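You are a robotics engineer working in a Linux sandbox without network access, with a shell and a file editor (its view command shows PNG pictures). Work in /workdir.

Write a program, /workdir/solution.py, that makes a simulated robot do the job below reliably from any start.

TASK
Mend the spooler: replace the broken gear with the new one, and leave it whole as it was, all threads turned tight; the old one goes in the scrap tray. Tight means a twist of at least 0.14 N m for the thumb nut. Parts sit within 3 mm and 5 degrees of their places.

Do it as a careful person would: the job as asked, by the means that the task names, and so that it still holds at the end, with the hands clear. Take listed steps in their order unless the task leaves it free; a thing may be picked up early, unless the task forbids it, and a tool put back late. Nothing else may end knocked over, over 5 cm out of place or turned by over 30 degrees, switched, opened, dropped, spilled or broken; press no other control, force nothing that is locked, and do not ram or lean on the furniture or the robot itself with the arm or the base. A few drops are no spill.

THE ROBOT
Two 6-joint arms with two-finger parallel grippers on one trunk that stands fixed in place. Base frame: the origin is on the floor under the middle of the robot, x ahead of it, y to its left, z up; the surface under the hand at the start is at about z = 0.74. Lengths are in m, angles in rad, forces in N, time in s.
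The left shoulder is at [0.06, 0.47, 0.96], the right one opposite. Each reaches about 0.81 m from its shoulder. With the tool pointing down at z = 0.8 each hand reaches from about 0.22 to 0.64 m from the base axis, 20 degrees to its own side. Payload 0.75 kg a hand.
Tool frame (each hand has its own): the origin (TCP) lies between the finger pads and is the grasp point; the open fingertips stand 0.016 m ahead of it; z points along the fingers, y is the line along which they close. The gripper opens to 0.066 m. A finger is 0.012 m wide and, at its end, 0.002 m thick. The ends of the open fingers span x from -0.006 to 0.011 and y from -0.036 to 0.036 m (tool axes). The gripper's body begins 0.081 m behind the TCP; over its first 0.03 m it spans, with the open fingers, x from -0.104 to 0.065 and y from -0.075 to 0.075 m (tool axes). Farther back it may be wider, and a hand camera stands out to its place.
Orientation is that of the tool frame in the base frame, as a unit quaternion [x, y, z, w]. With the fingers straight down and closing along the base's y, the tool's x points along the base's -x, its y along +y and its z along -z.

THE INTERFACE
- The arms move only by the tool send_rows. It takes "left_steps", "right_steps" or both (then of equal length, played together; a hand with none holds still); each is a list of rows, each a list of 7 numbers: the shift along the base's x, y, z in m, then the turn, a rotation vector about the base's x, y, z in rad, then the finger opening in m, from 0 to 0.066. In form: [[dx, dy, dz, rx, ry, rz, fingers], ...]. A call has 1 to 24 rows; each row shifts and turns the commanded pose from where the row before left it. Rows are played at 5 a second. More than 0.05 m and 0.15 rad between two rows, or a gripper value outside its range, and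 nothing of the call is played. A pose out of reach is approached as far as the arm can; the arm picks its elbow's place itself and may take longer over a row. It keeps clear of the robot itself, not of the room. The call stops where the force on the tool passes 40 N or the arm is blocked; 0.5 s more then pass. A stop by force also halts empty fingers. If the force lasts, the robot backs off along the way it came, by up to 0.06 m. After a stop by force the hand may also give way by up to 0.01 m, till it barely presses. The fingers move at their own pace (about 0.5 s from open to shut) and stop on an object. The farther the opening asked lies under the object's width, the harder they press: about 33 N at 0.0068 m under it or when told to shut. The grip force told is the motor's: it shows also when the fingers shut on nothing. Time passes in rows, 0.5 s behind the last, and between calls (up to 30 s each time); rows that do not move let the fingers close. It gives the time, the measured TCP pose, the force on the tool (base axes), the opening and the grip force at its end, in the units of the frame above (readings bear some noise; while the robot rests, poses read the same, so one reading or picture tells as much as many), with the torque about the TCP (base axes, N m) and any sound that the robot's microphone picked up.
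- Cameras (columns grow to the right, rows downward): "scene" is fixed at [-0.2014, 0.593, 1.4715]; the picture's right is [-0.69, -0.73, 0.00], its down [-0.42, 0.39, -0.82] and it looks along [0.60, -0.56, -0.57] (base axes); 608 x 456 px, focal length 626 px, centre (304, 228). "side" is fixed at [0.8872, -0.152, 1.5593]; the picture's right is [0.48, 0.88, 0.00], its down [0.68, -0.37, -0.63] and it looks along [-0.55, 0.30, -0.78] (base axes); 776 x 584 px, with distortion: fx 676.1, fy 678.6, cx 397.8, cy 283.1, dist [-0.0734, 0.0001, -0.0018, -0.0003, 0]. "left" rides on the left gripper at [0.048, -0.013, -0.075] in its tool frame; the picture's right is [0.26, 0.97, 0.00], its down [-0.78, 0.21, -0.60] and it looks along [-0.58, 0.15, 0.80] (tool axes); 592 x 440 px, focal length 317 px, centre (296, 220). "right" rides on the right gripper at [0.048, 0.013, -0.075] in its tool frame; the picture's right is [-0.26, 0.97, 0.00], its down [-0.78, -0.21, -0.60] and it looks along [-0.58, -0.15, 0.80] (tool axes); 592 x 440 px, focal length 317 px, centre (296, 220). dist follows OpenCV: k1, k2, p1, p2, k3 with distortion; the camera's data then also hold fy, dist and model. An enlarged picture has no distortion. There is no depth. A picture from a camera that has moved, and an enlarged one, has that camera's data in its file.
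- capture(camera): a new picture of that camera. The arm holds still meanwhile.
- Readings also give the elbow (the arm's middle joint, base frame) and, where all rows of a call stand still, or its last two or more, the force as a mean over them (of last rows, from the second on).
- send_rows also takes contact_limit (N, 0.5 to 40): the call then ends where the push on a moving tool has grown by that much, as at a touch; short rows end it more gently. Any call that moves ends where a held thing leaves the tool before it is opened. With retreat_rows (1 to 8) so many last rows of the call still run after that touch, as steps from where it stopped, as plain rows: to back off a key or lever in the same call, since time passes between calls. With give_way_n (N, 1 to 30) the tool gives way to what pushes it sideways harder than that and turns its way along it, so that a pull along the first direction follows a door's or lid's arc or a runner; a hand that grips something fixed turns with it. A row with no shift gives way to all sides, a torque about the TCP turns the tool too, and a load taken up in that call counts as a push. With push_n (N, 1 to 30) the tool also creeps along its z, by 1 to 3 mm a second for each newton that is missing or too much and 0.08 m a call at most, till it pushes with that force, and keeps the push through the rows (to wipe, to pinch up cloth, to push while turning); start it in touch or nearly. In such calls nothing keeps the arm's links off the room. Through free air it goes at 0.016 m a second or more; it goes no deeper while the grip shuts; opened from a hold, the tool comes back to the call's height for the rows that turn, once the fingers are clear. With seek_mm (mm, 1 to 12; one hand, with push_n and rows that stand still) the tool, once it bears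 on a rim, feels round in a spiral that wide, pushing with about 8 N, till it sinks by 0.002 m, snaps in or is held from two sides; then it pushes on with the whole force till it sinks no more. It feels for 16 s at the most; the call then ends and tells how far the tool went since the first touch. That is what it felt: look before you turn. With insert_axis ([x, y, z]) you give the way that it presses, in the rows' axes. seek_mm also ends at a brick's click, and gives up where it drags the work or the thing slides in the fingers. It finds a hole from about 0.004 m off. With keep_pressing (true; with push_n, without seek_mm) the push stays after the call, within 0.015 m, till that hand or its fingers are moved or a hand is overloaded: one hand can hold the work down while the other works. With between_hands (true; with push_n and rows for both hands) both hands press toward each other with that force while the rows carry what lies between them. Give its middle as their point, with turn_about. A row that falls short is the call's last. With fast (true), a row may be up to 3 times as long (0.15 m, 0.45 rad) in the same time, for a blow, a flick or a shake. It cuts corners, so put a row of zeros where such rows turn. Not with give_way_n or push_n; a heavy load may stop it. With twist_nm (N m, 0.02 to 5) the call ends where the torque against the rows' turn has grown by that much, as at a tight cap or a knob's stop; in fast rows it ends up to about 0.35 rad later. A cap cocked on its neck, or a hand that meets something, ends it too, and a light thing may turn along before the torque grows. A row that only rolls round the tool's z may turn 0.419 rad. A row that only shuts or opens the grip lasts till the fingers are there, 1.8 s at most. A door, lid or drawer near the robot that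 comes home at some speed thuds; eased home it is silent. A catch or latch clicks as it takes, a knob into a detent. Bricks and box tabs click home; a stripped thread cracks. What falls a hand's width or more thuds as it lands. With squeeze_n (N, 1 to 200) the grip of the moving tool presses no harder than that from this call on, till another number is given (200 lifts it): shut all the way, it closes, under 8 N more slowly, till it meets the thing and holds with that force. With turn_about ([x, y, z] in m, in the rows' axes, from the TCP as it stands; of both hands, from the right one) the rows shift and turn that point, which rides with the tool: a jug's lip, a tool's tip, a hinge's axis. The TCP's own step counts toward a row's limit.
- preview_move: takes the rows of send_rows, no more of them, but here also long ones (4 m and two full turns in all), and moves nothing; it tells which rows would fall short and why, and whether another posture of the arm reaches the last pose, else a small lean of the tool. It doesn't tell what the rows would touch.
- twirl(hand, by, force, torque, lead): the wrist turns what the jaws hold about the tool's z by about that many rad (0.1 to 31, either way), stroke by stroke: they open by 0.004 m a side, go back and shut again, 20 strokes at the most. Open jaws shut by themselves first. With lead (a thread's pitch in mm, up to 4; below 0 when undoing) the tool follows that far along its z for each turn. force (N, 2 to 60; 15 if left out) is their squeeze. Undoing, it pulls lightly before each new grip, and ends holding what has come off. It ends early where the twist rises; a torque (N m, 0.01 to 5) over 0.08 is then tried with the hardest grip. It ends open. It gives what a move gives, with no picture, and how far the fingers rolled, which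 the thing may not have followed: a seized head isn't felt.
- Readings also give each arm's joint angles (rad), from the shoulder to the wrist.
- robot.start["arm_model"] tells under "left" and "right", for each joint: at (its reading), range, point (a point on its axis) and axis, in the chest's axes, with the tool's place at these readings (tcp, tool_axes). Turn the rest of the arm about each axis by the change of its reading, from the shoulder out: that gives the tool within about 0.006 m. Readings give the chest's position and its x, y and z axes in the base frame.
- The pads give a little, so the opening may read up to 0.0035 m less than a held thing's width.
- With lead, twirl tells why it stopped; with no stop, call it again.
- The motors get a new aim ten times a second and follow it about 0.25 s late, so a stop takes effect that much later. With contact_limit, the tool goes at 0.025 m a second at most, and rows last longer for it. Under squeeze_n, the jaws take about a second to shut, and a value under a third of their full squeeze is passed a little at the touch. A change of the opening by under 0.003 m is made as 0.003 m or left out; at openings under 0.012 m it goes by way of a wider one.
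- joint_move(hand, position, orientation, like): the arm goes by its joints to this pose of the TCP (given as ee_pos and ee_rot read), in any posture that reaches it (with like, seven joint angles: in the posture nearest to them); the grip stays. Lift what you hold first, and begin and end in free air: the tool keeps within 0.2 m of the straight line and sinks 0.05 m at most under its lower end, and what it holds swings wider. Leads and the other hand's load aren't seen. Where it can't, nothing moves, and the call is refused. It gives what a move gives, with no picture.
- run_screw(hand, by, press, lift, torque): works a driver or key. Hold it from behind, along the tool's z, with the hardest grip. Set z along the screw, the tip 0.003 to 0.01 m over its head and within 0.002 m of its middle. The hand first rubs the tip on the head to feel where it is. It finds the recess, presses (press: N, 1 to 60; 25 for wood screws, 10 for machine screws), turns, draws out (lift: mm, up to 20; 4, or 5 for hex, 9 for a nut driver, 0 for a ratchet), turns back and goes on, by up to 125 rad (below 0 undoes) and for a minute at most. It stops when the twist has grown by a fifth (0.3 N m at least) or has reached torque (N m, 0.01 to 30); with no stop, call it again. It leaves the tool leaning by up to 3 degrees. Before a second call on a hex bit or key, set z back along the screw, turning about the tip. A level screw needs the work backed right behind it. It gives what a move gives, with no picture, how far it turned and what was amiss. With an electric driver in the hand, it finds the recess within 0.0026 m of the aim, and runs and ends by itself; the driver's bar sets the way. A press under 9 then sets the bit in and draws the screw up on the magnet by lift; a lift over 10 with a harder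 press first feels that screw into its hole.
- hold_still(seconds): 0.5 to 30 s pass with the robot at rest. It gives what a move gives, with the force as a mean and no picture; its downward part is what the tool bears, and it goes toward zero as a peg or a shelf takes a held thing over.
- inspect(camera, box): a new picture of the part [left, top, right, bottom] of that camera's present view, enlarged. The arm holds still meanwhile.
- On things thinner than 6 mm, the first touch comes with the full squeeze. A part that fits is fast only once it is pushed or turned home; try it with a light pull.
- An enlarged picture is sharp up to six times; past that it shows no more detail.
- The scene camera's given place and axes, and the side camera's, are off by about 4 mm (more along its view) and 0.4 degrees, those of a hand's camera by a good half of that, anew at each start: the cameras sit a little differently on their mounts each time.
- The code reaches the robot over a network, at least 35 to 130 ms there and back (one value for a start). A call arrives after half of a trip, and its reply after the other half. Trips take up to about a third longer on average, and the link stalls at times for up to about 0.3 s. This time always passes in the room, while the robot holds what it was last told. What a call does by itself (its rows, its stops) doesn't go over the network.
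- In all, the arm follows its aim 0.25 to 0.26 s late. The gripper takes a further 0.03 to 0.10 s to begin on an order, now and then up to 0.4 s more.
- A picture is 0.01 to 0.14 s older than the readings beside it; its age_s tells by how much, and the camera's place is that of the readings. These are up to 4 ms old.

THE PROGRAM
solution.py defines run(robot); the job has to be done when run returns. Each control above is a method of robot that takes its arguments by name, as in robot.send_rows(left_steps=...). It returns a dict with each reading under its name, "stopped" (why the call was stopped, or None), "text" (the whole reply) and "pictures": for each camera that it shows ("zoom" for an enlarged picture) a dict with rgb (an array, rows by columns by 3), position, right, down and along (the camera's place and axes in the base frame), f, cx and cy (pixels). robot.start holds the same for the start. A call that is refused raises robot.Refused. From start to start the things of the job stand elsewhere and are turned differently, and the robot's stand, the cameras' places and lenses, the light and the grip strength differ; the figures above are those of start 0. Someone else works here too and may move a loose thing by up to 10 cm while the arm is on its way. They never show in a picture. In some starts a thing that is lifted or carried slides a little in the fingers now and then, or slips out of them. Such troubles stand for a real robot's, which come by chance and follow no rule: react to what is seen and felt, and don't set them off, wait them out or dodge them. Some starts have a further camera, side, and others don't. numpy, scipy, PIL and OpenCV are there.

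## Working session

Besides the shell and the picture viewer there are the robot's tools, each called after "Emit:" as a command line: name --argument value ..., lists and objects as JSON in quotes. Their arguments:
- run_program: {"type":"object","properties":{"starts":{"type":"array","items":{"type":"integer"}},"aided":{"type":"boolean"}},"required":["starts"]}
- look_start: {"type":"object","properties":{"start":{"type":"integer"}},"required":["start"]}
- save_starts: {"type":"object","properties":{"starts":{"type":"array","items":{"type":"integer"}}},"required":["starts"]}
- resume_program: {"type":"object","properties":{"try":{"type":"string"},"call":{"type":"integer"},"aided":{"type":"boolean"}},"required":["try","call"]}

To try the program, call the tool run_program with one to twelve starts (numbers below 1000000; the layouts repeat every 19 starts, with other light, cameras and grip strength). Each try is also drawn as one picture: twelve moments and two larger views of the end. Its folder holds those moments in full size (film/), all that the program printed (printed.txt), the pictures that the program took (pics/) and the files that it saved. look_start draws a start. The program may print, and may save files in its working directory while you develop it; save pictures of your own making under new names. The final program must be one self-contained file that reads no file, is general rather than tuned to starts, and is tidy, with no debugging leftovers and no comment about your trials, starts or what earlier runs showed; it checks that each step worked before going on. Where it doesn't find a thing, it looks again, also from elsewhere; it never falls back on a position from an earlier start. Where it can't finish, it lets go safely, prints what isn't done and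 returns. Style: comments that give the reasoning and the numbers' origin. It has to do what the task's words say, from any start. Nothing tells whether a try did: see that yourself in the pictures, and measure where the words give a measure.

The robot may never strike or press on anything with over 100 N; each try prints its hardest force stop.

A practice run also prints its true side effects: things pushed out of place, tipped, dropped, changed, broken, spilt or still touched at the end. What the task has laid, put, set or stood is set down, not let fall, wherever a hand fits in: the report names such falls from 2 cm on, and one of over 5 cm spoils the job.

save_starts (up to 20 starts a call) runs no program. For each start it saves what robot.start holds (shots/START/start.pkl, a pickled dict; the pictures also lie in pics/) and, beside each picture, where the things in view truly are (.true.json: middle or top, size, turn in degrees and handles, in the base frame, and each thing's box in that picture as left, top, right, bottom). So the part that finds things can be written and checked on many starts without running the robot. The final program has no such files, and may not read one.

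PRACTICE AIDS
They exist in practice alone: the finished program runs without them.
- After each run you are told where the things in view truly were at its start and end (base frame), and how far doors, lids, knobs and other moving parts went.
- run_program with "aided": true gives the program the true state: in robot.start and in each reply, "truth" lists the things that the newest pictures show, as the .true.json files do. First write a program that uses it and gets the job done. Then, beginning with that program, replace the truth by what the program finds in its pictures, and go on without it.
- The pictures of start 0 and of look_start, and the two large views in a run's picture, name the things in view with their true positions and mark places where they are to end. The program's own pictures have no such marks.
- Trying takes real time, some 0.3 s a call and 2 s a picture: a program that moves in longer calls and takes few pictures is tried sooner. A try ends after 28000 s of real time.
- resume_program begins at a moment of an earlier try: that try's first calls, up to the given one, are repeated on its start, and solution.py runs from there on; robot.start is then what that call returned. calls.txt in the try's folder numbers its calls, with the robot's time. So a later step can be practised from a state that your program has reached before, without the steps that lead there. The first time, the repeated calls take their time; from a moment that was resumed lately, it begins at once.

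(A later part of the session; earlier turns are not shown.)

```bash
cd /workdir && cat dev/tail.py && cat dev/mk.sh dev/sum.sh dev/ev.sh dev/final.sh && ls && ls runs 2>/dev/null | tail -5
```

```text
# ======================= development wrapper =======================
import pickle,time,traceback,os,re
np.set_printoptions(precision=1,suppress=True,linewidth=250)
U=np.array([1e3,1e3,1e3,57.3,57.3,57.3])
LOG=[None,None]
def log(*a):
    t='[%d] '%(LOG[1].n if LOG[1] else 0)+' '.join(str(x) for x in a)
    if LOG[0]: LOG[0].write(t+'\n');LOG[0].flush()
    else: print(t)
class Dev:
    def __init__(s,robot): s.r=robot;s.b=s.carried=None;s.n=0;s.pics=[];s.start=robot.start;s.Refused=robot.Refused;s.time=0;s.truth={t['name']:t for t in robot.start.get('truth',[])}
    def __getattr__(s,k):
        f=getattr(s.r,k)
        def g(**kw):
            s.n+=1;r=f(**kw);s.last=r;s.time=r.get('time_s',s.time)
            if k in('capture','inspect'): s.pics.append(r['pictures'])
            for t in r.get('truth',[]):
                o=s.truth.get(t['name']);b=s.b;held=[TRUE.get(h.held.name,h.held.name) for h in b.hands if h.held] if b else []
                if held and t['name'] in held: s.carried=t['name']
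                elif o and 'centre' in t and 'centre' in o and norm(np.subtract(o['centre'],t['centre']))>0.008 and (t['name']!=s.carried or t['tilt']>25): log('!! TRUTH moved',t['name'],o['centre'],'->',t['centre'],'yaw',t['yaw'],'tilt',t['tilt'])
                if not held and t['name']==s.carried: s.carried=None
            s.truth.update({t['name']:t for t in r.get('truth',[]) if 'centre' in t})
            if "out of reach" in r.get("text",""): log("!! short:",re.search("out of reach.*",r["text"])[0][:200])
            if r.get('stopped'): log('!! stopped:',r['stopped'][:200])
            if r.get('heard'): log('!! heard:',r['heard'])
            return r
        return g
def drawfit(view,guesses,gamma=0.8,text=''):
    im=np.ascontiguousarray(np.uint8(255*(view.rgb[...,::-1]/255.)**gamma))
    for g in guesses:
        for o in g.outlines:
            if o.view is not view: continue
            _,px,_=o.placed(g.T)
            w=o.misses(g.T,1.5*view.blur)[1] if hasattr(o,'found') else np.ones(len(px))
            for p,v in list(zip(px,w))[::2]:
                cv2.circle(im,tuple(np.int32(p*16)),12,(0,255,0) if v>0.4 else (255,0,255),-1,cv2.LINE_AA,4)
    cv2.putText(im,text,(5,im.shape[0]-8),0,.55,(0,255,255),2)
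    return im
def allthings(b): return [b.plate,b.leaflet,b.tray,b.new,b.old,b.cover,b.nut,b.crank,b.cone,*b.wheels]
def state(b):
    H=[{a:(v.__dict__ if a=='chain' else v.name if a=='held' and v else v) for a,v in h.__dict__.items() if a!='robot'} for h in b.hands]
    return dict(n=b.robot.n,B=b.B,P=b.P,H=H,bare=b.bare,top=b.top,active=b.active and b.active.side,names=[t.name for t in b.things],step=getattr(b,'step',-1),
                T=[{k:v for k,v in t.__dict__.items() if k in('T','grip','slack','last','hold')} for t in allthings(b)])
def restore(robot,S):
    st=pickle.load(open('/workdir/shots/8/start.pkl','rb'));robot.start,keep=st,robot.start;b=Mechanic(robot);robot.start=keep
    robot.n,b.B,b.P,b.bare,b.step=S['n'],S['B'],S['P'],S['bare'],S['step'];b.located=True
    b.top=S['top'] if 'top' in S or b.bare is None and S.setdefault('top',None) else b.bare is not None and Chart.table(type('X',(),dict(TABLE=0,likeness=lambda s,*a:b.bare*1.))())[1]
    by={t.name:t for t in allthings(b)};b.things=[by[n] for n in S['names']]
    for t,v in zip(allthings(b),S['T']): t.__dict__.update(v)
    for h,d in zip(b.hands,S['H']):
        if h.side==S['active']: b.active=h
        for a,v in d.items():
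            if a=='chain': h.chain.__dict__.update(v)
            elif a=='held' and v: h.held=by[v]
            else: setattr(h,a,v)
    return b
TRUE={'cone':'winding cone','crank':'spooler crank','cover':'gear cover'}
def tru(b,t):
    x=b.robot.truth.get(TRUE.get(t.name,t.name));return x and '%s y%s t%s'%(x['centre'],x['yaw'],x['tilt'])
def wrapm(cls,name):
    def deco(f):
        old=getattr(cls,name);setattr(cls,name,lambda s,*a,**k:f(old,s,*a,**k))
    return deco
def short(t): return {'spooler':'plate','crank gear':'W1','spindle gear':'W2','broken gear':'old','new gear':'new','thumb nut':'nut','scrap tray':'tray'}.get(t.name,t.name)
@wrapm(Bench,'look')
def _(old,b,h,focus=None,reach=0):
    S=pickle.dumps(state(b));b.robot.pics=[];t0=time.process_time();seen=old(b,h,focus,reach);n=b.robot.n;G=b.guesses;p=G[b.plate];f=focus or b.plate
    if LOG[0]: pickle.dump((S,b.robot.pics,h.side,focus and focus.name,reach),open('look%04d.pkl'%n,'wb'))
    g=G[f];R=np.kron(np.eye(2),(h.mount if h.held is f else inv(p.T))[:3,:3])
    log('look',h.side[0],short(f),'OK' if seen else 'NOT SEEN','%.1fs'%(time.process_time()-t0),'dP',gap(p.T,p.prior)*U,' '.join('%s %.2f/%d'%(short(t),x.support,x.count) for t,x in G.items() if x.shown>30),
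        *(['| d',R@gap(g.T,g.prior if h.held is f else p.T@inv(p.prior)@g.prior)*U] if focus else []),*(['inhand',apply(f.grip,f.hold)*1e3] if h.held is f else []))
    if LOG[0]:
        for k,v in enumerate(b.views): cv2.imwrite('f%04d_%d.jpg'%(n,k),drawfit(v,G.values(),text=f'{n} {h.side} {short(f)}'))
    return seen
@wrapm(Hand,'advance')
def _(old,h,goal,point=(0,0,0),**k):
    tr=[(h.miss(goal,point),h.force)];of=h.follow
    def fo(*a,**kk): of(*a,**kk);tr.append((h.miss(goal,point),h.force))
    h.follow=fo
    try: left=old(h,goal,point,**k)
    finally: del h.follow
    log('advance left %.1f'%(left*1e3),'xy',tr[-1][0][:2]*1e3,'z/F',' '.join('%.1f/%.0f'%(-m[2]*1e3,f[2]) for m,f in tr));return left
MOVES=[]
@wrapm(Hand,'follow')
def _(old,h,path,rest=0,pressing=False,**k):
    d=dict(n=h.robot.n,side=h.side,held=h.held and h.held.name,q0=h.q,a0=h.aimed(),bias=h.bias,path=np.array(path[-3:]),rows=len(path),rest=rest,pressing=pressing,F0=h.force)
    old(h,path,rest,pressing,**k);d.update(q1=h.q,a1=h.aimed(),F1=h.force,J=h.chain.forward(h.q)[1]);MOVES.append(d)
@wrapm(Hand,'settle')
def _(old,h,goal,point=(0,0,0),*a,**k):
    n=h.robot.n;old(h,goal,point,*a,**k);log('  settle',h.robot.n-n,h.miss(goal,point)*U)
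@wrapm(Hand,'press')
def _(old,h,force,point):
    n=h.robot.n;f=h.force[2];z=h.tool[2,3];os_=h.send;tr=[];T0=h.tool
    def se(*a,**k):
        os_(*a,**k);tr.append('%.1f/%.0f'%((h.tool[2,3]-z)*1e3,h.force[2]))
        if 0: log('    ',h.force,(h.aimed()-h.q)*1e3,gap(h.tool,T0)*U,'tau',h.chain.forward(h.q)[1].T@np.r_[h.force,h.robot.last[h.side+'_wrist_torque']],'w %.1f'%(h.width*1e3))
    h.send=se
    try: r=old(h,force,point)
    finally: del h.send
    log('press F %.1f ->'%f,*tr,'snapped',h.snapped);return r
@wrapm(Hand,'roll')
def _(old,h,a,**k):
    T=h.tool;old(h,a,**k);log('  roll %.2f twist %.2f lag %.3f w %.1f'%(a,h.twist,h.winding(h.aimed())-h.winding(h.q),h.width*1e3),'drift',gap(h.tool,T)[:3]*1e3,'F',h.force)
@wrapm(Hand,'grip')
def _(old,h,w,**k):
    old(h,w,**k)
    if w==0: log('grip w %.1f'%(h.width*1e3),'force',h.robot.last.get(h.side+'_grasp_force'),k)
def descr(T):
    return '%s hd %.0f lean %.0f'%(np.round(T[:3,3]*1e3).astype(int),yaw_of(T@DOWN)/DEG,lean_of(T@DOWN)/DEG)
@wrapm(Planner,'plan')
def _(old,b,part,*a):
    t0=time.process_time();c=old(b,part,*a)
    if c:
        h,g,T=c;d=b.obstacles(part);ends=([b.place(part)@g] if part.T is not None else [])+[b.B@T@g]
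        log('plan',short(part),h.side,' -> '.join('%s s%.3f c%.0f'%(descr(e),h.stretch(e),1e3*clearance(e,part.opening,d[d[:,2]>apply(e,[.003,0,.0165])[2]-.0005])) for e in ends),'%.1fs'%(time.process_time()-t0))
    else: log('plan',short(part),'NONE %.1fs'%(time.process_time()-t0))
    return c
@wrapm(Planner,'travel')
def _(old,b,h,goal,width=None):
    n=b.robot.n;old(b,h,goal,width);log('travel',h.side[0],descr(goal),'calls',b.robot.n-n,'miss',gap(h.within_reach(goal),h.tool)*U)
def pd(b,t,T): return '%s tilt %.0f'%(np.round(apply(b.B@T,t.middle)*1e3).astype(int),lean_of(T)/DEG)
JUDGED=[]
def flush(b,t):
    if JUDGED: log('judged',short(t),len(JUDGED),' | '.join('%.0f %.2f %s %s'%(j[0],j[1],pd(b,t,j[2]),'L' if j[3]==LYING else 'F') for j in sorted(JUDGED,key=lambda j:-j[0])[:3]),'TRUE',tru(b,t))
    JUDGED.clear()
@wrapm(Scout,'judge')
def _(old,b,*a):
    r=old(b,*a);JUDGED.append(r);return r
@wrapm(Scout,'proposals')
def _(old,b,t,shots):
    flush(b,t)
    if LOG[0]: pickle.dump((state(b),t.name,[(dict(rgb=v.rgb,f=v.f,cx=v.centre[0]+.5,cy=v.centre[1]+.5,position=v.camera[:3,3],right=v.camera[:3,0],down=v.camera[:3,1],along=v.camera[:3,2]),c,[m.__dict__ for m in h]) for v,c,h in shots],b.robot.truth.get(TRUE.get(t.name,t.name))),open('seek%04d_%s.pkl'%(b.robot.n,short(t)),'wb'))
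    return old(b,t,shots)
@wrapm(Scout,'pick_out')
def _(old,b,t,shots):
    t0=time.process_time();old(b,t,shots);flush(b,t);log('!! found' if t.last is not None and b.step>0 else 'found',short(t),t.T is not None and (pd(b,t,t.T),t.slack==LYING),tru(b,t),'%.0fs'%(time.process_time()-t0))
def seek(path):
    S,name,sh,truth=pickle.load(open(path,'rb'));b=restore(Dev(Fake([])),S);shots=[]
    for v,c,h in sh:
        ms=[Mesh.__new__(Mesh) for m in h]
        for m,d in zip(ms,h): m.__dict__.update(d)
        shots.append((View(v),c,ms))
    return b,[t for t in allthings(b) if t.name==name][0],shots,truth
@wrapm(Scout,'find_leaflet')
def _(old,b,shots):
    old(b,shots);log('leaflet',b.leaflet.T is not None and (apply(b.place(b.leaflet),[.0965,0,0])*1e3,yaw_of(b.place(b.leaflet))/DEG-90),tru(b,b.leaflet))
    if LOG[0]: cv2.imwrite('bare.png',np.uint8(np.clip(Chart(b.masked(shots),b.B[2,3]).likeness(Chart.TABLE,0,.2)*170+85,0,255))[::-1,::-1])
@wrapm(Mechanic,'sits')
def _(old,b,h,part,target):
    r=old(b,h,part,target);g=b.guesses[part];log('sits',short(part),r,gap(inv(b.guesses[b.plate].T)@g.T,target)*U,tru(b,part));return r
@wrapm(Mechanic,'recover')
def _(old,b):
    log('!! RECOVER');old(b)
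DROPS=[]
def drop(b,h,height,tilt=0):
    p=h.held;h.go(h.within_reach(raised(h.tool,height)));log('!! INJECT drop',p.name,tilt)
    if tilt:
        c=apply(h.tool@p.grip,p.middle);out=unit((c-h.shoulder)*[1,1,0]);R=shift(*c)@pose(rot(np.cross(out,UP)*tilt*DEG))@shift(*-c);T=R@h.tool
        T=raised(T,max(b.B[2,3]+.02-min(undersides(T,.066).min(),apply(T@p.grip,p.dots)[:,2].min()),0));h.go(raised(h.tool,.03))
        try: h.go(h.within_reach(T),rest=2)
        except Retry: pass
    rows=[[0,0,0,0,0,0,min(h.width+.012,.066)]]*3;h.note(b.robot.send_rows(**{h.side+'_steps':rows}));h.send([h.aim]*6)
@wrapm(Mechanic,'pick')
def _(old,b,h,part,grip):
    lying=part.slack==LYING;old(b,h,part,grip)
    for d in DROPS:
        if d[0]==b.step and d[1]=='pick': DROPS.remove(d);drop(b,h,d[2]);break
@wrapm(Mechanic,'lay')
def _(old,b,h,part,target):
    for d in DROPS:
        if d[0]==b.step and d[1]=='lay': DROPS.remove(d);b.travel(h,b.carrying(h,target,.02));drop(b,h,d[2],TILT);break
    return old(b,h,part,target)
@wrapm(Mechanic,'insert')
def _(old,b,h,part,target,*a):
    for d in DROPS:
        if d[0]==b.step and d[1]=='insert': DROPS.remove(d);b.travel(h,shift(*d[3])@b.carrying(h,target,part.engaged+.01));drop(b,h,0);break
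    return old(b,h,part,target,*a)
class Fake:
    Refused=Exception
    def __init__(s,pics): s.p=list(pics);s.start={}
    def capture(s,**k): return dict(pictures=s.p.pop(0))
    inspect=capture
def replay(path):
    S,pics,side,focus,reach=pickle.load(open(path,'rb'));b=restore(Dev(Fake(pics)),pickle.loads(S));h=b.hands[side=='right']
    return b,h,focus and [t for t in allthings(b) if t.name==focus][0],reach
_print=print
def print(*a,**k):
    _print(*a,**k)
    if LOG[0]: log('!! PRINT',*a)
def run(robot):
    robot=Dev(robot);LOG[:]=open('log.txt','w'),robot;t0=time.time();c0=time.process_time()
    rng=np.random.default_rng(int(abs(np.array(robot.start['left_joint angles'])).sum()*1e5+sum(p['rgb'].sum() for p in robot.start['pictures'].values()))%2**31)
    for k in rng.permutation(len(MENU))[:INJECT]: DROPS.append((*MENU[k],rng.uniform(.005,.025)*(MENU[k][1]!='pick' or MENU[k][0]>4),(*rng.normal(0,.006,2),0)))
    log('cwd',os.getcwd(),'DROPS',DROPS)
    try:
        if RESUME: b=restore(robot,pickle.load(open(RESUME,'rb')))
        else: b=Mechanic(robot);b.step=0;b.persist(b.begin,True);log('B',b.B[:3,3]*1e3,yaw_of(b.B)/DEG,tru(b,b.nut),'zero',[h.zero/DEG for h in b.hands])
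        steps=b.steps()[1:];robot.b=b
        for k in range(b.step,STOP):
            b.step=k;pickle.dump(state(b),open('mark%d.pkl'%k,'wb'));log('=== STEP',k,steps[k][0],'t',robot.time)
            b.persist(steps[k][1],True)
        b.withdraw(b.active);print('DONE')
    except Exception as e:
        log(traceback.format_exc());print('FAILED',repr(e))
        try: b.persist(b.stand_down,False)
        except Exception: log(traceback.format_exc())
    pickle.dump(MOVES,open('moves.pkl','wb'))
    print('calls',robot.n,'sim %.0f real %.0f cpu %.0f'%(robot.time,time.time()-t0,time.process_time()-c0))
#!/bin/bash
# usage: [INJECT=n] [MENU="[(7,'pick'),..]"] mk.sh [STOP] [RESUME]
cd /workdir; (cat src/*.py dev/tail.py; echo "STOP=${1:-10}"; echo "INJECT=${INJECT:-0}"; echo "TILT=${TILT:-0}"; echo "MENU=${MENU:-[]}"; if [ -n "$2" ]; then echo "RESUME='/workdir/runs/$2'"; else echo "RESUME=None"; fi) > solution.py; python3 -c "import ast;ast.parse(open('solution.py').read())"; python3 -m pyflakes solution.py 2>/dev/null | grep -v "unused\|redefin" | head
#!/bin/bash
# usage: sum.sh RUN [starts]: events of each try
r=$(printf %03d $1); shift
for d in ${@:-$(ls -d /workdir/runs/${r}_start* | sed 's/.*start//' | sort -n)}; do echo -n "--- $d: "; grep -a "!! \|=== STEP" /workdir/runs/${r}_start$d/log.txt | grep -v "RECOVER\|heard: \(pop\|snap\)$\|PRINT Trying again: the [a-z]* arm stopped" | sed 's/=== STEP \([0-9]\).*/S\1/; s/!! //; s/PRINT //; s/Trying again: //; s/stopped: stopped in row [0-9]* //; s/; the commanded.*//; s/(the readings.*//' | cut -c1-120 | tr '\n' ';' | cut -c1-${W:-1100}; echo; done
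#!/bin/bash
# usage: ev.sh RUN START PATTERN BEFORE AFTER [nth]
f=/workdir/runs/$(printf %03d $1)_start$2/log.txt
grep -a -v "settle" $f | sed 's/dP \[[^]]*\]//; s/ \(W[12]\|tray\) [0-9./]*//g; s/; the commanded pose is now the measured one//; s/  */ /g' > /tmp/ev.txt
n=$(grep -a -n -- "$3" /tmp/ev.txt | sed -n "${6:-1}p" | cut -d: -f1)
sed -n "$((n-$4)),$((n+$5))p" /tmp/ev.txt | cut -c1-${W:-190}
#!/bin/bash
cd /workdir; cat src/*.py > solution.py; python3 -c "import ast;ast.parse(open('solution.py').read())"; wc -l solution.py
dev
old
pics
runs
shots
solution.py
src
start0
058_start71
058_start72
058_start73
058_start74
058_start75
```

```bash
cd /workdir && cat src/c_vision.py
```

```text
# ---------------------------------------------------------------- fitting a shape to a picture

# Brightness and two opponent colours; colour counts more, since shadows change brightness alone.
OPPONENT = np.array([[0.25, 0.35, 0.15], [1.0, -1.0, 0.0], [0.0, -1.0, 1.0]]).T
# The clear cover may be darker or lighter than what is behind it, but it is always greener, by
# about 6 grey levels. These RGB weights give zero for white and for the table, lit or shaded.
GREENNESS = 3 * np.linalg.solve(OPPONENT, (-0.575, 1, -0.425))


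class View:
    """One picture. Poses in it are given in the camera's axes (right, down, along)."""

    def __init__(self, picture, enlarged=1.0):
        self.rgb = picture["rgb"]
        self.blur = np.sqrt(enlarged)    # an edge's doubt in pixels, against a plain picture's
        self.f = picture["f"]
        self.centre = np.array([picture["cx"], picture["cy"]]) - 0.5
        self.size = np.array(self.rgb.shape[1::-1])
        axes = np.array([picture["right"], picture["down"], picture["along"]]).T
        self.camera = pose(Rotation.from_matrix(axes).as_matrix(), picture["position"])
        self.tones = self.rgb.astype(np.float32) @ OPPONENT.astype(np.float32)

    def project(self, points):
        return points[..., :2] / np.maximum(points[..., 2:], 1e-3) * self.f + self.centre

    def rays(self, pixels):
        flat = (np.asarray(pixels, float) - self.centre) / self.f
        return np.concatenate([flat, np.ones_like(flat[..., :1])], -1)

    def holds(self, pixels, margin=0):
        return ((pixels > margin) & (pixels < self.size - 1 - margin)).all(-1)


def sample(image, pixels):
    pixels = pixels.astype(np.float32)
    return cv2.remap(image, pixels[..., 0], pixels[..., 1], cv2.INTER_LINEAR,
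                     borderMode=cv2.BORDER_REPLICATE)


def cast(view, meshes, pixels, up):
    """Depth, expected RGB and mesh number of the nearest face at each pixel; behind all lies
    the table."""
    count, p = len(pixels), pixels.astype(np.float32)
    depth, owner = np.full(count, np.inf), np.full(count, -1)
    colour = np.tile(PAINT_RGB[PAINT_INDEX["table"]], (count, 1))
    for number in sorted(range(len(meshes) if count else 0), key=lambda k: not meshes[k].opaque):
        mesh = meshes[number]
        faces = np.flatnonzero(mesh.fronts & (mesh.quads[..., 2].min(1) > 2 * MM))
        corners = view.project(mesh.quads[faces]).astype(np.float32)
        low, high = corners.min(1), corners.max(1)
        near = ((high >= p.min(0)) & (low <= p.max(0))).all(1)
        if not near.any():
            continue
        faces, corners, low, high = faces[near], corners[near], low[near], high[near]
        some = np.flatnonzero(((p >= low.min(0)) & (p <= high.max(0))).all(1))
        x, y = p[some, :1], p[some, 1:]
        i, j = np.nonzero((x >= low[:, 0]) & (x <= high[:, 0]) & (y >= low[:, 1]) & (y <= high[:, 1]))
        i = some[i]
        a = corners[j] - p[i, None]
        b = np.roll(a, -1, axis=1)
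        inside = (a[..., 0] * b[..., 1] - a[..., 1] * b[..., 0] <= 1e-3).all(1)
        i, j = i[inside], faces[j[inside]]
        reach = ((mesh.normals[j] * mesh.quads[j, 0]).sum(1)
                 / np.minimum((mesh.normals[j] * view.rays(pixels[i])).sum(1), -1e-9))
        order = np.argsort(-reach)
        order = order[reach[order] < depth[i[order]]]
        i, j = i[order], j[order]
        if mesh.opaque:    # upright faces get about half the light of level ones; white stays bright
            shade = np.where(mesh.paint[j] == PAINT_INDEX["white"], 0.06, 0.38)
            light = 1 - shade * (1 - np.clip(mesh.normals[j] @ up, -0.5, 1))
            depth[i], owner[i] = reach[order], number
            colour[i] = PAINT_RGB[mesh.paint[j]] * light[:, None]
        else:              # the cover lets through about half of the light, and adds some green
            colour[i] = 0.45 * colour[i] + (38, 54, 52)
    return depth, colour, owner


class Outline:
    """Points on the edges of a mesh that show in a view, each with the edge's direction and the
    contrast expected across it. around lists the other meshes in view; up is the world's up."""

    def __init__(self, view, mesh, T, around, up):
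        self.view, self.glass = view, not mesh.opaque
        body = mesh.moved(T)
        front = body.fronts[body.sides]
        drawn = (front[:, 0] != front[:, 1]) | (front[:, 0] & body.sharp)
        edge = np.flatnonzero(drawn & (body.edges[..., 2].min(1) > 10 * MM))
        ends = view.project(body.edges[edge])
        near = ((ends.max(1) > 0) & (ends.min(1) < view.size)).all(1)
        edge, length = edge[near], norm(ends[near, 1] - ends[near, 0])
        run = np.r_[0, np.cumsum(length)]
        marks = np.arange(0.5, run[-1], max(2.0 * view.blur, run[-1] / 1200))
        k = np.searchsorted(run, marks) - 1
        self.edge, self.part = edge[k], (marks - run[k]) / length[k]
        self.along = mesh.edges[self.edge, 1] - mesh.edges[self.edge, 0]
        self.points = mesh.edges[self.edge, 0] + self.part[:, None] * self.along
        self.contrast = np.zeros_like(self.points)
        self.keep(view.holds(self.placed(T)[1], 3))

        seen, pixels, across = self.placed(T)
        both = np.r_[pixels + 0.6 * across, pixels - 0.6 * across]
        depth, colour, owner = cast(view, [body, *around], both, up)
        step = np.subtract(*(colour @ OPPONENT).reshape(2, -1, 3))
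        if self.glass:
            step = np.outer(step @ GREENNESS, unit(GREENNESS))
        self.contrast = unit(step) * (norm(GREENNESS) if self.glass else 1)
        nearer = depth.reshape(2, -1) < seen[:, 2] - 1.0 * MM - 2 * seen[:, 2] / view.f
        free = ~nearer.all(0) & ~(nearer & (owner.reshape(2, -1) > 0)).any(0)
        self.keep(free & (norm(step) > 14))

    def keep(self, which):
        for name in ("edge", "part", "along", "points", "contrast"):
            setattr(self, name, getattr(self, name)[which])

    def placed(self, T):
        """The points in the camera's axes, their pixels and the edge normals in the picture."""
        seen = apply(T, self.points)
        pixels = self.view.project(seen)
        tangent = unit(self.view.project(seen + 1e-3 * self.along @ T[:3, :3].T) - pixels)
        return seen, pixels, np.c_[-tangent[:, 1], tangent[:, 0]]

    def search(self, T, reach):
        """Look across each edge for the three best steps of the expected contrast."""
        _, self.pixels, self.across = self.placed(T)
        offsets = np.arange(-reach - 2, reach + 2.1, 0.5)
        tangent = np.c_[self.across[:, 1], -self.across[:, 0]]
        lines = self.pixels[:, None] + offsets[:, None] * self.across[:, None]
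        tones = sum(sample(self.view.tones, lines + s * tangent[:, None]) for s in (-1, 0, 1)) / 3
        tones = cv2.GaussianBlur(tones, (7, 1), 1.4)
        step = tones[:, 4:] - tones[:, :-4]
        score = (step * self.contrast[:, None]).sum(2)
        if self.glass:    # where it mirrors the ceiling it is bright instead of green
            score = np.maximum(score, 0.4 * step[..., 0] * np.sign(self.contrast @ GREENNESS)[:, None])
        else:
            score -= 0.4 * np.sqrt(np.maximum((step ** 2).sum(2) - score ** 2, 0))
        left, mid, right = score[:, :-2], score[:, 1:-1], score[:, 2:]
        peaks = np.where((mid > left) & (mid >= right) & (mid > 4), mid, 0)
        best = np.argsort(-peaks, axis=1)[:, :3]
        left, mid, right, peaks = (np.take_along_axis(v, best, 1) for v in (left, mid, right, peaks))
        fine = 0.25 * (right - left) / np.maximum(2 * mid - left - right, 1e-6)
        self.found = offsets[3:-3][best] + np.clip(fine, -0.25, 0.25)
        self.strength = peaks ** 2 / (peaks ** 2 + 9.0 ** 2) * peaks / np.maximum(peaks[:, :1], 1e-6)

    def misses(self, T, spread):
        """For each point: pixels to the edge found, its weight, and how a nudge of T moves it."""
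        seen = apply(T, self.points)
        moved = ((self.view.project(seen) - self.pixels) * self.across).sum(1)
        miss = self.found - moved[:, None]
        weight = self.strength / (1 + (miss / spread) ** 2) ** 2
        total = weight.sum(1)
        flat = (self.across * seen[:, :2]).sum(1) / seen[:, 2]
        pull = np.c_[self.across, -flat] * self.view.f / seen[:, 2:]
        return ((weight * miss).sum(1) / np.maximum(total, 1e-9), np.minimum(total, 1),
                np.c_[pull, np.cross(seen - T[:3, 3], pull)])

    def best_shift(self, T, reach, blur):
        """The shift in pixels that lays most of the outline on edges, and how well it then fits."""
        _, pixels, across = self.placed(T)
        tones = cv2.GaussianBlur(self.view.tones, (0, 0), blur)
        slopes = np.dstack([cv2.Sobel(tones, -1, 1, 0), cv2.Sobel(tones, -1, 0, 1)]) * blur / 4
        slopes = np.pad(slopes, ((reach, reach), (reach, reach), (0, 0)))
        wanted = np.c_[self.contrast * across[:, :1], self.contrast * across[:, 1:]]
        stride, votes = max(1, int(blur)), 0
        chosen = np.flatnonzero(self.view.holds(pixels))[::max(1, len(pixels) // 300)]
        for (x, y), w in zip(np.rint(pixels[chosen]).astype(int), wanted[chosen].astype(np.float32)):
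            patch = slopes[y:y + 2 * reach + 1:stride, x:x + 2 * reach + 1:stride]
            votes = votes + np.clip(patch @ w / 25, -0.3, 1)
        if not len(chosen):
            return np.zeros(2), 0.0
        row, column = np.unravel_index(np.argmax(votes), votes.shape)
        return np.array([column, row]) * stride - reach, votes.max() / len(chosen)


class Guess:
    """A mesh at a pose in the camera's axes, where it is expected with the information matrix
    doubt. A guess that rides is expected to move along with the first guess of its fit.
    The fit leaves here the pose and its covariance, the number of outline points that should show
    (shown), that of those on edges (count), their share (support) and the verdict (seen)."""

    def __init__(self, mesh, T, doubt, rides=False, start=None):
        self.mesh, self.prior, self.doubt, self.rides = mesh, T, doubt, rides
        self.T = T if start is None else start
        self.outlines, self.traced = [], None

    def trace(self, views, around, up):
        self.traced = self.T
        outlines = [Outline(view, self.mesh, self.T, around, up) for view in views]
        self.outlines = [outline for outline in outlines if len(outline.points) > 5]

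    def stale(self):
        return self.traced is None or abs(gap(self.T, self.traced) / np.repeat([MM, DEG], 3)).max() > 1


def lever(arm):
    """How a nudge about one point shows at another, arm away from it."""
    matrix = np.eye(6)
    matrix[:3, 3:] = np.cross(arm, np.eye(3))
    return matrix


def fit(views, guesses, around, up, reaches=(6, 3, 2)):
    """Move the guesses till their outlines lie on the edges of the views, which share one camera
    pose. reaches tells for each round how many pixels away an edge is sought."""
    first, size = guesses[0], 6 * len(guesses)
    for reach in reaches:
        solids = [(guess, guess.mesh.moved(guess.T)) for guess in guesses]
        for guess in guesses:
            if guess.stale():
                guess.trace(views, around + [m for g, m in solids if g is not guess], up)
            for outline in guess.outlines:
                outline.search(guess.T, np.ceil(reach * outline.view.blur) + 1)
        for spread in np.geomspace(reach, max(reach / 3, 1.0), 5):
            information, pull = np.zeros((size, size)), np.zeros(size)
            for k, guess in enumerate(guesses):
                own, J, prior = slice(6 * k, 6 * k + 6), np.eye(6, size, 6 * k), guess.prior
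                if guess.rides:
                    prior = first.T @ inv(first.prior) @ prior
                    J[:, :6] = -lever(prior[:3, 3] - first.T[:3, 3])
                information += J.T @ guess.doubt @ J
                pull += J.T @ guess.doubt @ gap(prior, guess.T)
                for outline in guess.outlines:
                    miss, weight, J = outline.misses(guess.T, spread * outline.view.blur)
                    # Neighbouring points err alike, so each counts as if good to about 2 pixels.
                    weight = weight / (2 * spread * outline.view.blur) ** 2
                    information[own, own] += J.T @ (J * weight[:, None])
                    pull[own] += J.T @ (weight * miss)
            covariance = np.linalg.inv(information)
            for guess, step in zip(guesses, (covariance @ pull).reshape(-1, 6)):
                guess.T = nudged(guess.T, step)
    for k, guess in enumerate(guesses):
        hits = np.concatenate([[0]] + [o.misses(guess.T, 1.5 * o.view.blur)[1] for o in guess.outlines])
        guess.support, guess.count, guess.shown = hits.mean(), hits.sum(), len(hits) - 1
        guess.seen = guess.support > 0.3 and guess.count > 25
        guess.covariance = covariance[6 * k:6 * k + 6, 6 * k:6 * k + 6]


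def doubt_of(metres, radians, axes=np.eye(3)):
    """An information matrix from standard deviations along and about the given axes."""
    both = np.kron(np.eye(2), axes)
    spread = np.r_[np.broadcast_to(metres, 3), np.broadcast_to(radians, 3)]
    return both @ np.diag(spread ** -2.0) @ both.T


def search(view, mesh, T, reach, around, up, rolls=(0,), blur=2.0):
    """T turned about the camera so that the outline lies on edges, within reach pixels."""
    outline = Outline(view, mesh, T, around, up)
    if len(outline.points) < 20:
        return T
    middle = unit(apply(T, outline.points).mean(0))
    found = []
    for roll in rolls:
        rolled = pose(rot(middle * roll)) @ T
        offset, score = outline.best_shift(rolled, int(reach), blur)
        aim = unit(view.rays(view.project(middle) + offset))
        found.append((pose(swing(middle, aim)) @ rolled, score))
    return max(found, key=lambda f: f[1])[0]


# ---------------------------------------------------------------- finding a thing by its colours

def chroma(rgb):
    """Hue and saturation as a vector, shortened for vivid colours, and a little of the brightness."""
    rgb = np.asarray(rgb, np.float32) + 4
    total = rgb.sum(-1)
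    r, g, b = np.moveaxis(rgb, -1, 0) / total
    hue = np.stack([0.866 * (r - b), g - (r + b) / 2], -1)
    return np.concatenate([hue / np.sqrt(norm(hue) + 0.03)[..., None], 0.1 * np.log(total)[..., None]], -1)


def silhouette(view, meshes, margin):
    mask = np.zeros(view.rgb.shape[:2], np.uint8)
    for mesh in meshes:
        for corners in view.project(mesh.quads[mesh.fronts & (mesh.quads[..., 2].min(1) > 2 * MM)]):
            cv2.fillConvexPoly(mask, np.int32(np.clip(corners, -1e4, 1e4)), 1)
    return cv2.dilate(mask, np.ones((2 * margin + 1,) * 2)) > 0


def top_view(mesh):
    """Sample points of what shows from above, and of the table round it, with their colours."""
    lens = View({"rgb": np.zeros((1, 1, 3)), "f": 2000, "cx": 0.5, "cy": 0.5, "position": 2 * UP,
                 "right": (1, 0, 0), "down": (0, -1, 0), "along": -UP})    # a pixel is 1 mm
    mesh = mesh.moved(inv(lens.camera))
    corners = lens.project(mesh.quads.reshape(-1, 3))
    pixels = np.stack(np.meshgrid(*map(np.arange, corners.min(0) - 15, corners.max(0) + 15, (3, 3))), -1)
    depth, colour, _ = cast(lens, [mesh], pixels.reshape(-1, 2), -UP)
    points = np.c_[pixels.reshape(-1, 2) * (MM, -MM), np.maximum(2 - depth, 0)]
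    bare = (colour == PAINT_RGB[PAINT_INDEX["table"]]).all(1)
    away = 3 * cv2.distanceTransform(np.uint8(bare).reshape(pixels.shape[:2]), cv2.DIST_L2, 3).ravel()
    pick = np.random.default_rng(0).permutation
    on, off = pick(np.flatnonzero(~bare))[:160], pick(np.flatnonzero((away > 5) & (away < 14)))[:80]
    return points[on], colour[on], points[off]


class Chart:
    """Several pictures of the table, laid on a grid over it. Each shot is a view, the camera's
    pose and the meshes, in the camera's axes, that hide something in it. Where the table's top is
    given, only what shows against it counts: the floor beside it has the colour of some parts."""

    CELL = 4 * MM
    GRID = np.stack(np.meshgrid(np.arange(0.1, 0.8, CELL), np.arange(-0.56, 0.56, CELL), indexing="ij"), -1)
    TABLE = chroma(PAINT_RGB[PAINT_INDEX["table"]])

    def __init__(self, shots, level, top=None):
        self.level, self.shots, self.layers = level, [], {}
        for view, camera, hiding in shots:
            rgb = cv2.GaussianBlur(view.rgb, (3, 3), 0).astype(np.float32)
            shown = ~silhouette(view, hiding, 4)
            if top is not None:
                rays = view.rays(np.dstack(np.meshgrid(*map(np.arange, view.size)))) @ camera[:3, :3].T
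                spots = camera[:2, 3] + rays[..., :2] * (camera[2, 3] - level) / np.maximum(-rays[..., 2:], 1e-3)
                shown &= sample(top, np.clip((spots - self.GRID[0, 0]) / self.CELL, -1, 999)[..., ::-1]) > 0
            # White balance: most of what is bluish right before the robot is the table.
            near = (self.GRID[..., 0] < 0.6) & (abs(self.GRID[..., 1]) < 0.4)
            seen = sample(np.dstack([rgb, shown]), self.pixels(view, camera, 0))[near]
            inside = view.holds(self.pixels(view, camera, 0))[near]
            table = seen[inside & (seen[:, 3] > 0.9) & (seen[:, 2] > np.maximum(1.04 * seen[:, 0], 45)), :3]
            if len(table) > 100:
                rgb *= PAINT_RGB[PAINT_INDEX["table"]] / np.median(table, 0)
                shown &= rgb.max(2) > 35    # the robot is black
                self.shots.append((view, camera, hiding, np.dstack([chroma(rgb), shown]).astype(np.float32)))

    def pixels(self, view, camera, height):
        points = np.dstack([self.GRID, np.full(self.GRID.shape[:2], self.level + height)])
        return view.project(apply(inv(camera), points))

    def likeness(self, colour, height, spread):
        """For each cell: 1 where it has this chroma, 0 where it is spread off or does not show."""
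        if height not in self.layers:
            self.layers[height] = []
            for view, camera, _, image in self.shots:
                pixels = self.pixels(view, camera, height)
                layer = sample(image, pixels)
                # Steep views count most: less is hidden in them, and they are sharper.
                steep = (1 + (norm(self.GRID - camera[:2, 3]) / (camera[2, 3] - self.level)) ** 2) ** -2
                self.layers[height].append((layer[..., :3], (layer[..., 3] > 0.9) * view.holds(pixels) * steep))
        total, weight = np.zeros((2, *self.GRID.shape[:2]), np.float32)
        for layer, shown in self.layers[height]:
            total += shown * np.maximum(1 - norm(layer - colour) / spread, -0.5)
            weight += shown
        return total / np.maximum(weight, 0.02)

    def table(self):
        """The cells of bare table, and those within the hull of its larger patches. Strips under
        3 cm wide are left out of it: the table's own side shows as one."""
        bare = self.likeness(self.TABLE, 0, 0.2) > 0.3
        wide = cv2.morphologyEx(np.uint8(bare), cv2.MORPH_OPEN, np.ones((7, 7)))
        patches = cv2.findContours(wide, cv2.RETR_EXTERNAL, cv2.CHAIN_APPROX_SIMPLE)[0]
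        hull = cv2.convexHull(np.concatenate([p for p in patches if cv2.contourArea(p) > 0.1 * wide.sum()]))
        return bare, cv2.fillConvexPoly(np.zeros(bare.shape, np.uint8), hull, 1)

    def scan(self, pattern, turns, allowed=True):
        """For each turn of a top view: its score and pose at the likeliest allowed place, the best
        first. The points round it should be bare table or, if it is raised, at least unlike it."""
        points, colours, around = pattern
        maps, terms, edge = {}, [], int(norm(around).max() / self.CELL) + 2
        for point, colour in zip(points, colours):
            key = (*np.rint(colour / 12), round(point[2] / 0.006) * 0.006)
            if key not in maps:
                spread = max(norm(chroma(colour) - self.TABLE), 0.08)
                maps[key] = np.pad(self.likeness(chroma(colour), key[3], spread), edge) / len(points)
            terms.append(key)
        if around[0, 2] > 0:
            misfit = np.maximum(maps[max(terms, key=terms.count)] * len(points), 0)
        else:
            misfit = np.maximum(0.6 - np.pad(self.likeness(self.TABLE, 0, 0.2), edge), 0)
        maps["around"] = -0.5 * misfit / len(around)
        terms += ["around"] * len(around)
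        found, (rows, columns) = [], self.GRID.shape[:2]
        for turn in turns:
            score = np.full((rows, columns), np.where(allowed, 0, -9), np.float32)
            steps = np.rint(apply(spin(z=turn), np.r_[points, around])[:, :2] / self.CELL).astype(int) + edge
            for key, (i, j) in zip(terms, steps):
                score += maps[key][i:i + rows, j:j + columns]
            found.append((score.max(), shift(*self.GRID.reshape(-1, 2)[score.argmax()], self.level) @ spin(z=turn)))
        return sorted(found, key=lambda f: -f[0])

    def sharpness(self, mesh, T, reach):
        """How well the mesh's outline at about this pose lies on edges: 0 by chance, 0.3 if it is there."""
        scores, weights = [0], [10]
        for view, camera, hiding, _ in self.shots:
            S = inv(camera) @ T
            if view.holds(view.project(apply(S, (mesh.low + mesh.high) / 2))):
                outline = Outline(view, mesh, S, hiding, camera[2, :3])
                scores.append(outline.best_shift(S, reach, 1.5)[1] - 0.2)
                weights.append(len(outline.points))
        return np.average(scores, weights=weights)

    def find(self, mesh, turns, reach, height=0.0, allowed=True):
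        """Colours propose poses at this height, and edges choose among the best of them.
        Gives a score and the pose."""
        pattern = top_view(mesh)
        pattern = pattern[0] + height * UP, pattern[1], pattern[2] + height * UP
        proposals = [(score, raised(T, height)) for score, T in self.scan(pattern, turns, allowed)[:12]]
        return max(((score + self.sharpness(mesh, T, reach), T) for score, T in proposals), key=lambda f: f[0])
```

```bash
cd /workdir && W=230 dev/ev.sh 58 67 "=== STEP 7" 0 60
```

```text
[540] === STEP 7 putting on the thumb nut t 635.4
[540] plan nut right [ 339 -224 757] hd 45 lean 0 s0.380 c24 -> [477 -34 793] hd 60 lean 0 s0.607 c12 0.0s
[542] travel r [ 339 -224 827] hd 45 lean 0 calls 2 miss [-1.8 -0.5 -7.6 -0.8 0.8 -0.1]
[543] look r nut OK 0.5s plate 0.41/178 new 0.25/49 cover 0.46/81 nut 0.64/84 cone 0.80/105 | d [ 0.9 0.6 -0. -0. 0. -4.5]
[546] look r nut OK 0.4s plate 0.40/173 new 0.40/33 cover 0.56/37 nut 0.54/298 cone 0.86/45 | d [-0.1 -0.2 0.1 -0.1 0.3 0.8]
[556] advance left -0.7 xy [-0.4 -1. ] z/F 20.5/1 18.1/1 16.6/1 15.3/1 13.2/1 10.2/1 8.0/1 4.3/1 1.1/1 0.5/1 -0.7/-0
[560] grip w 20.8 force 33.2 {}
[563] look r nut OK 1.2s plate 0.37/92 cone 0.86/41 nut 0.50/300 | d [-0.4 -0.1 -0.3 -0.3 0.3 0.1] inhand [ 0.3 -0.1 11.4]
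[563] plan nut right [476 -36 793] hd 75 lean 0 s0.605 c15 0.0s
[566] travel r [476 -36 812] hd -163 lean 1 calls 3 miss [-0.4 -0.1 -2.7 0. 0. -0.1]
[568] look r nut NOT SEEN 2.7s plate 0.32/138 new 0.32/230 cover 0.51/152 nut 0.29/174 | d [-0.2 -0.1 -0.1 -0.2 -0.7 0.1] inhand [ 0.3 -0.1 11.4]
[572] look r nut NOT SEEN 2.1s plate 0.41/177 new 0.30/197 cover 0.49/136 nut 0.24/143 | d [ 0.1 -0.1 -0.4 -0. -0.5 -0. ] inhand [ 0.3 -0.1 11.4]
[578] advance left 10.8 xy [-0.4 -0.5] z/F 14.2/-2 9.9/-1 9.7/2 10.0/-1 9.6/0 10.8/0
[587] advance left 16.0 xy [-0.6 0.6] z/F 16.1/-2 16.5/-1 15.5/-2 12.8/-2 12.7/-1 15.5/-0 15.8/0 16.0/0
[598] advance left 9.9 xy [-0.8 -0.6] z/F 16.0/0 12.0/-1 9.5/-1 9.6/6 10.1/-0 10.1/-1 9.9/-3
[601] look r nut NOT SEEN 2.1s plate 0.41/179 new 0.34/223 cover 0.48/131 nut 0.28/166 | d [-0. -0.1 -0.3 -0. -0.5 0.4] inhand [ 0.3 -0.1 11.4]
[606] look r nut NOT SEEN 2.1s plate 0.38/160 new 0.30/198 cover 0.48/137 nut 0.27/159 | d [ 0. -0.1 -0.3 -0. -0.1 0.1] inhand [ 0.3 -0.1 11.4]
[618] advance left 10.4 xy [-0.7 -0.9] z/F 14.4/-1 14.0/-1 14.5/1 11.7/-2 10.8/1 11.1/-0 10.6/-1 10.6/-1 10.4/-2
[627] advance left 11.8 xy [-0.5 -1.5] z/F 10.7/-1 10.6/-2 11.1/1 10.8/1 11.8/-1
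[641] advance left 6.6 xy [ 0.1 -2.2] z/F 12.6/0 12.8/-0 9.5/0 9.2/-0 8.7/3 6.8/2 6.7/0 6.8/-4 6.5/-1 6.6/-2
[644] press F -0.2 -> -4.4/1 -4.5/6 snapped False
[645] roll 1.30 twist -0.06 lag 0.010 w 20.8 drift [ 1.2 -1.9 -0.4] F [ 0.6 0.6 12.2]
[646] roll 1.30 twist -0.04 lag 0.010 w 20.8 drift [ 1.5 -0.7 0.3] F [-1.1 -2.1 6.7]
[647] roll 1.30 twist -0.01 lag 0.006 w 20.8 drift [-0.3 -0.7 -0.1] F [-0.2 -1.7 6.9]
[648] roll 1.30 twist -0.04 lag 0.007 w 20.8 drift [-0. -0.1 -2. ] F [-2.8 -4. 4.5]
[650] !! TRUTH moved thumb nut [0.477, -0.04, 0.794] -> [0.485, -0.044, 0.781] yaw 37.0 tilt 7
[658] !! TRUTH moved thumb nut [0.479, -0.045, 0.785] -> [0.505, -0.041, 0.76] yaw 150.0 tilt 180
[658] roll -5.20 twist -0.01 lag -0.007 w 35.9 drift [-0.5 -0. -1. ] F [-1.4 -1.2 -0.4]
[660] look r nut NOT SEEN 0.4s plate 0.75/446 new 0.33/251 cover 0.50/110 nut 0.03/17 | d [ 0. -0.1 -0.7 0. 0.1 -0. ]
[662] advance left -3.4 xy [ 1.3 -1.1] z/F 8.6/-0 3.1/-1 -3.4/-2
[666] grip w 0.0 force 25.9 {}
[666] !! PRINT Trying again: the fingers missed the thumb nut
[666] !! RECOVER
[672] travel r [421 -92 977] hd 46 lean 10 calls 2 miss [ 2.5 1.3 2.1 0.1 -0.1 -0.3]
[673] look r plate OK 0.2s plate 0.54/403 new 0.38/120 cover 0.55/128
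[675] travel r [ 505 -131 969] hd 106 lean 15 calls 2 miss [ 1.2 0.4 3.1 0.3 -0.3 0.2]
[676] look r plate OK 0.2s plate 0.43/224 new 0.27/78 cover 0.48/150
[678] travel r [379 -10 969] hd -14 lean 15 calls 2 miss [ 1. -2. 0.9 -0.4 0. -0.3]
[679] look r plate OK 0.3s plate 0.56/405 new 0.35/111 cover 0.56/145 cone 0.64/81
[681] travel r [487 -63 857] hd 44 lean 10 calls 2 miss [ 0.3 -0.5 -0.1 -0.4 0.1 -0.2]
[682] look r plate OK 0.2s plate 0.47/176 new 0.40/239 cover 0.49/105
[684] travel r [524 -89 849] hd 104 lean 20 calls 2 miss [-0.7 -0.9 -3.3 -0.1 0.3 -0. ]
[685] look r plate OK 0.2s plate 0.43/318 new 0.27/107 cover 0.45/122
[685] judged nut 18 100 0.67 [512 -39 754] tilt 6 F | 100 0.68 [511 -39 755] tilt 8 F | 99 0.63 [512 -39 757] tilt 176 F TRUE [0.505, -0.041, 0.76] y150.0 t180
[685] judged nut 19 129 0.66 [512 -39 759] tilt 175 F | 127 0.65 [512 -40 759] tilt 175 F | 127 0.66 [512 -39 759] tilt 175 F TRUE [0.505, -0.041, 0.76] y150.0 t180
[685] !! found nut ('[512 -39 759] tilt 175', False) [0.505, -0.041, 0.76] y150.0 t180 10s
[685] plan nut NONE 0.0s
[685] plan nut NONE 0.1s
[685] plan nut NONE 0.1s
[685] plan nut NONE 0.1s
[685] plan nut NONE 0.1s
[685] Traceback (most recent call last):
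 File "solution.py", line 2222, in run
 b.persist(steps[k][1],True)
 ~~~~~~~~~^^^^^^^^^^^^^^^^^^
 File "solution.py", line 1663, in persist
 if attempt():
 ~~~~~~~^^
 File "solution.py", line 1880, in mount_nut
 return self.bring(nut, lambda: targets, self.screw_on)
 ~~~~~~~~~~^^^^^^^^^^^^^^^^^^^^^^^^^^^^^^^^^^^^^
```

```bash
cd /workdir && cat dev/mounttest*.py | head -80; cat dev/pecks.py; cat dev/v.py
```

```text
from dw import *
import json,sys
from PIL import Image
def load(f):
    p=json.load(open(f[:-4]+'.json'));p['rgb']=np.array(Image.open(f).convert('RGB'));return View(p)
def one(views,told,reaches,start=None):
    T=inv(told);g=Guess(fingers(.066),T,doubt_of(3*MM,.3*DEG),start=start)
    fit(views,[g],[knuckles(.066).moved(T)],-T[:3,2],reaches);return g
dirs=sorted(glob.glob('/workdir/runs/05[2348]_start*'))
for d in dirs[int(sys.argv[1])::2]:
    if not os.path.exists(d+'/mark0.pkl'): continue
    S=pickle.load(open(d+'/mark0.pkl','rb'))
    for H in S['H']:
        V=[load(f) for f in sorted(glob.glob(d+'/pics/0[0-9][0-9]_%s.png'%H['side']))[1:9]];told=H['told_mount']
        ref=one(V,told,(32,16,8,4,2,2));e=lambda g:norm(gap(inv(g.T),inv(ref.T))[:3])*1e3
        o=[e(one([v],told,(16,8,4,2,2))) for v in V];n=[e(one([v],told,(32,16,8,4,2,2))) for v in V];m=[e(one(V[k:k+3],told,(32,16,8,4,2,2))) for k in range(len(V)-2)]
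        print(d[-11:],H['side'][0],'%.2f'%ref.support,gap(inv(ref.T),told)[:3]*1e3,'used %.1f'%(norm(gap(H['mount'],inv(ref.T))[:3])*1e3),'old %.1f new %.1f three %.1f'%(max(o),max(n),max(m)),flush=True)
exec(open('/workdir/dev/mounttest.py').read().split("dirs=")[0])
dirs=sorted(glob.glob('/workdir/runs/05[2348]_start*'));rng=np.random.default_rng(int(sys.argv[1]));E=[]
for d in dirs[int(sys.argv[1])::2]:
    S=pickle.load(open(d+'/mark0.pkl','rb'))
    for H in S['H']:
        V=[load(f) for f in sorted(glob.glob(d+'/pics/0[0-9][0-9]_%s.png'%H['side']))[1:9]]
        ref=one(V,H['told_mount'],(32,16,8,4,2,2));e=lambda g:norm(gap(inv(g.T),inv(ref.T))[:3])*1e3
        for k in range(3):
            told=nudged(inv(ref.T),np.r_[unit(rng.normal(0,1,3))*rng.uniform(7,12)*MM,0,0,0]);T=inv(told)
            ms=lambda W,re:max((one(W,told,re,T@shift(z=z*MM)) for z in (0,-5,5)),key=lambda g:g.count)
            E.append([e(one(V[:4],told,r)) for r in ((32,16,8,4,2,2),(48,24,12,6,3,2),(40,40,20,10,4,2,2))])
E=np.array(E);print(len(E),(E>1.5).sum(0),np.sort(E,0)[-3:].T)
import re,glob,sys,collections
import numpy as np
rows=[];regr=[]
for f in sorted(glob.glob('/workdir/runs/%s_start*/log.txt'%sys.argv[1])):
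    step=-1;cur=None;s=None;cnt=collections.Counter();S={}
    for l in open(f,errors='ignore'):
        m=re.search(r'=== STEP (\d)',l)
        if m: step=int(m[1]);cur=None
        m=re.search(r'plan (\w+) \w+ \[[^]]*\] hd \S+ lean (\d+) s(\S+) c\d+ (->)?',l)
        if m and step in(2,7) and m[1]=='nut' and (step==2 or not m[4]): S.setdefault(step,float(m[3]))
        if m and not m[4] and step>=5: cur=[m[1],float(m[3]),0,f[14:25],[]]
        if cur and 'advance left' in l: cur[2]+=1;cur[4].append(np.hypot(*map(float,re.search(r'xy \[ *(\S+) +(\S+) *\]',l).groups())))
        if cur and ('press F' in l): rows.append(cur);cur=None
        if step in(2,7):
            cnt['grips']+='grip w' in l;cnt['retry']+='PRINT Trying again: the fingers' in l
    if S: regr.append((max(S.values()),cnt['grips'],cnt['retry']))
for part in ('nut','new','cover','crank','cone'):
    for lo,hi in ((0,.53),(.53,.565),(.565,.585),(.585,.597),(.597,1)):
        r=[x for x in rows if x[0]==part and lo<=x[1]<hi]
        if r: print(part,lo,hi,len(r),'pecks',sorted(x[2] for x in r),'xy %.1f'%np.mean([v for x in r for v in x[4]]))
for lo,hi in ((0,.53),(.53,.565),(.565,.585),(.585,.597),(.597,1)):
    r=[x for x in regr if lo<=x[0]<hi]
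    if r: print(lo,hi,len(r),'grips',sum(x[1] for x in r),'retries',sorted(x[2] for x in r))
import sys,cv2,glob
from plot import grid
ims=[]
for a in sys.argv[1:]:
    r,s,n=a.split(':');ims+= [cv2.imread(f) for f in sorted(glob.glob('/workdir/runs/%03d_start%s/f%s*.jpg'%(int(r),s,n.zfill(4+2*('_' in n)))))]
grid(ims,3 if len(ims)>4 else 2,'/tmp/v.png');print(len(ims))
```

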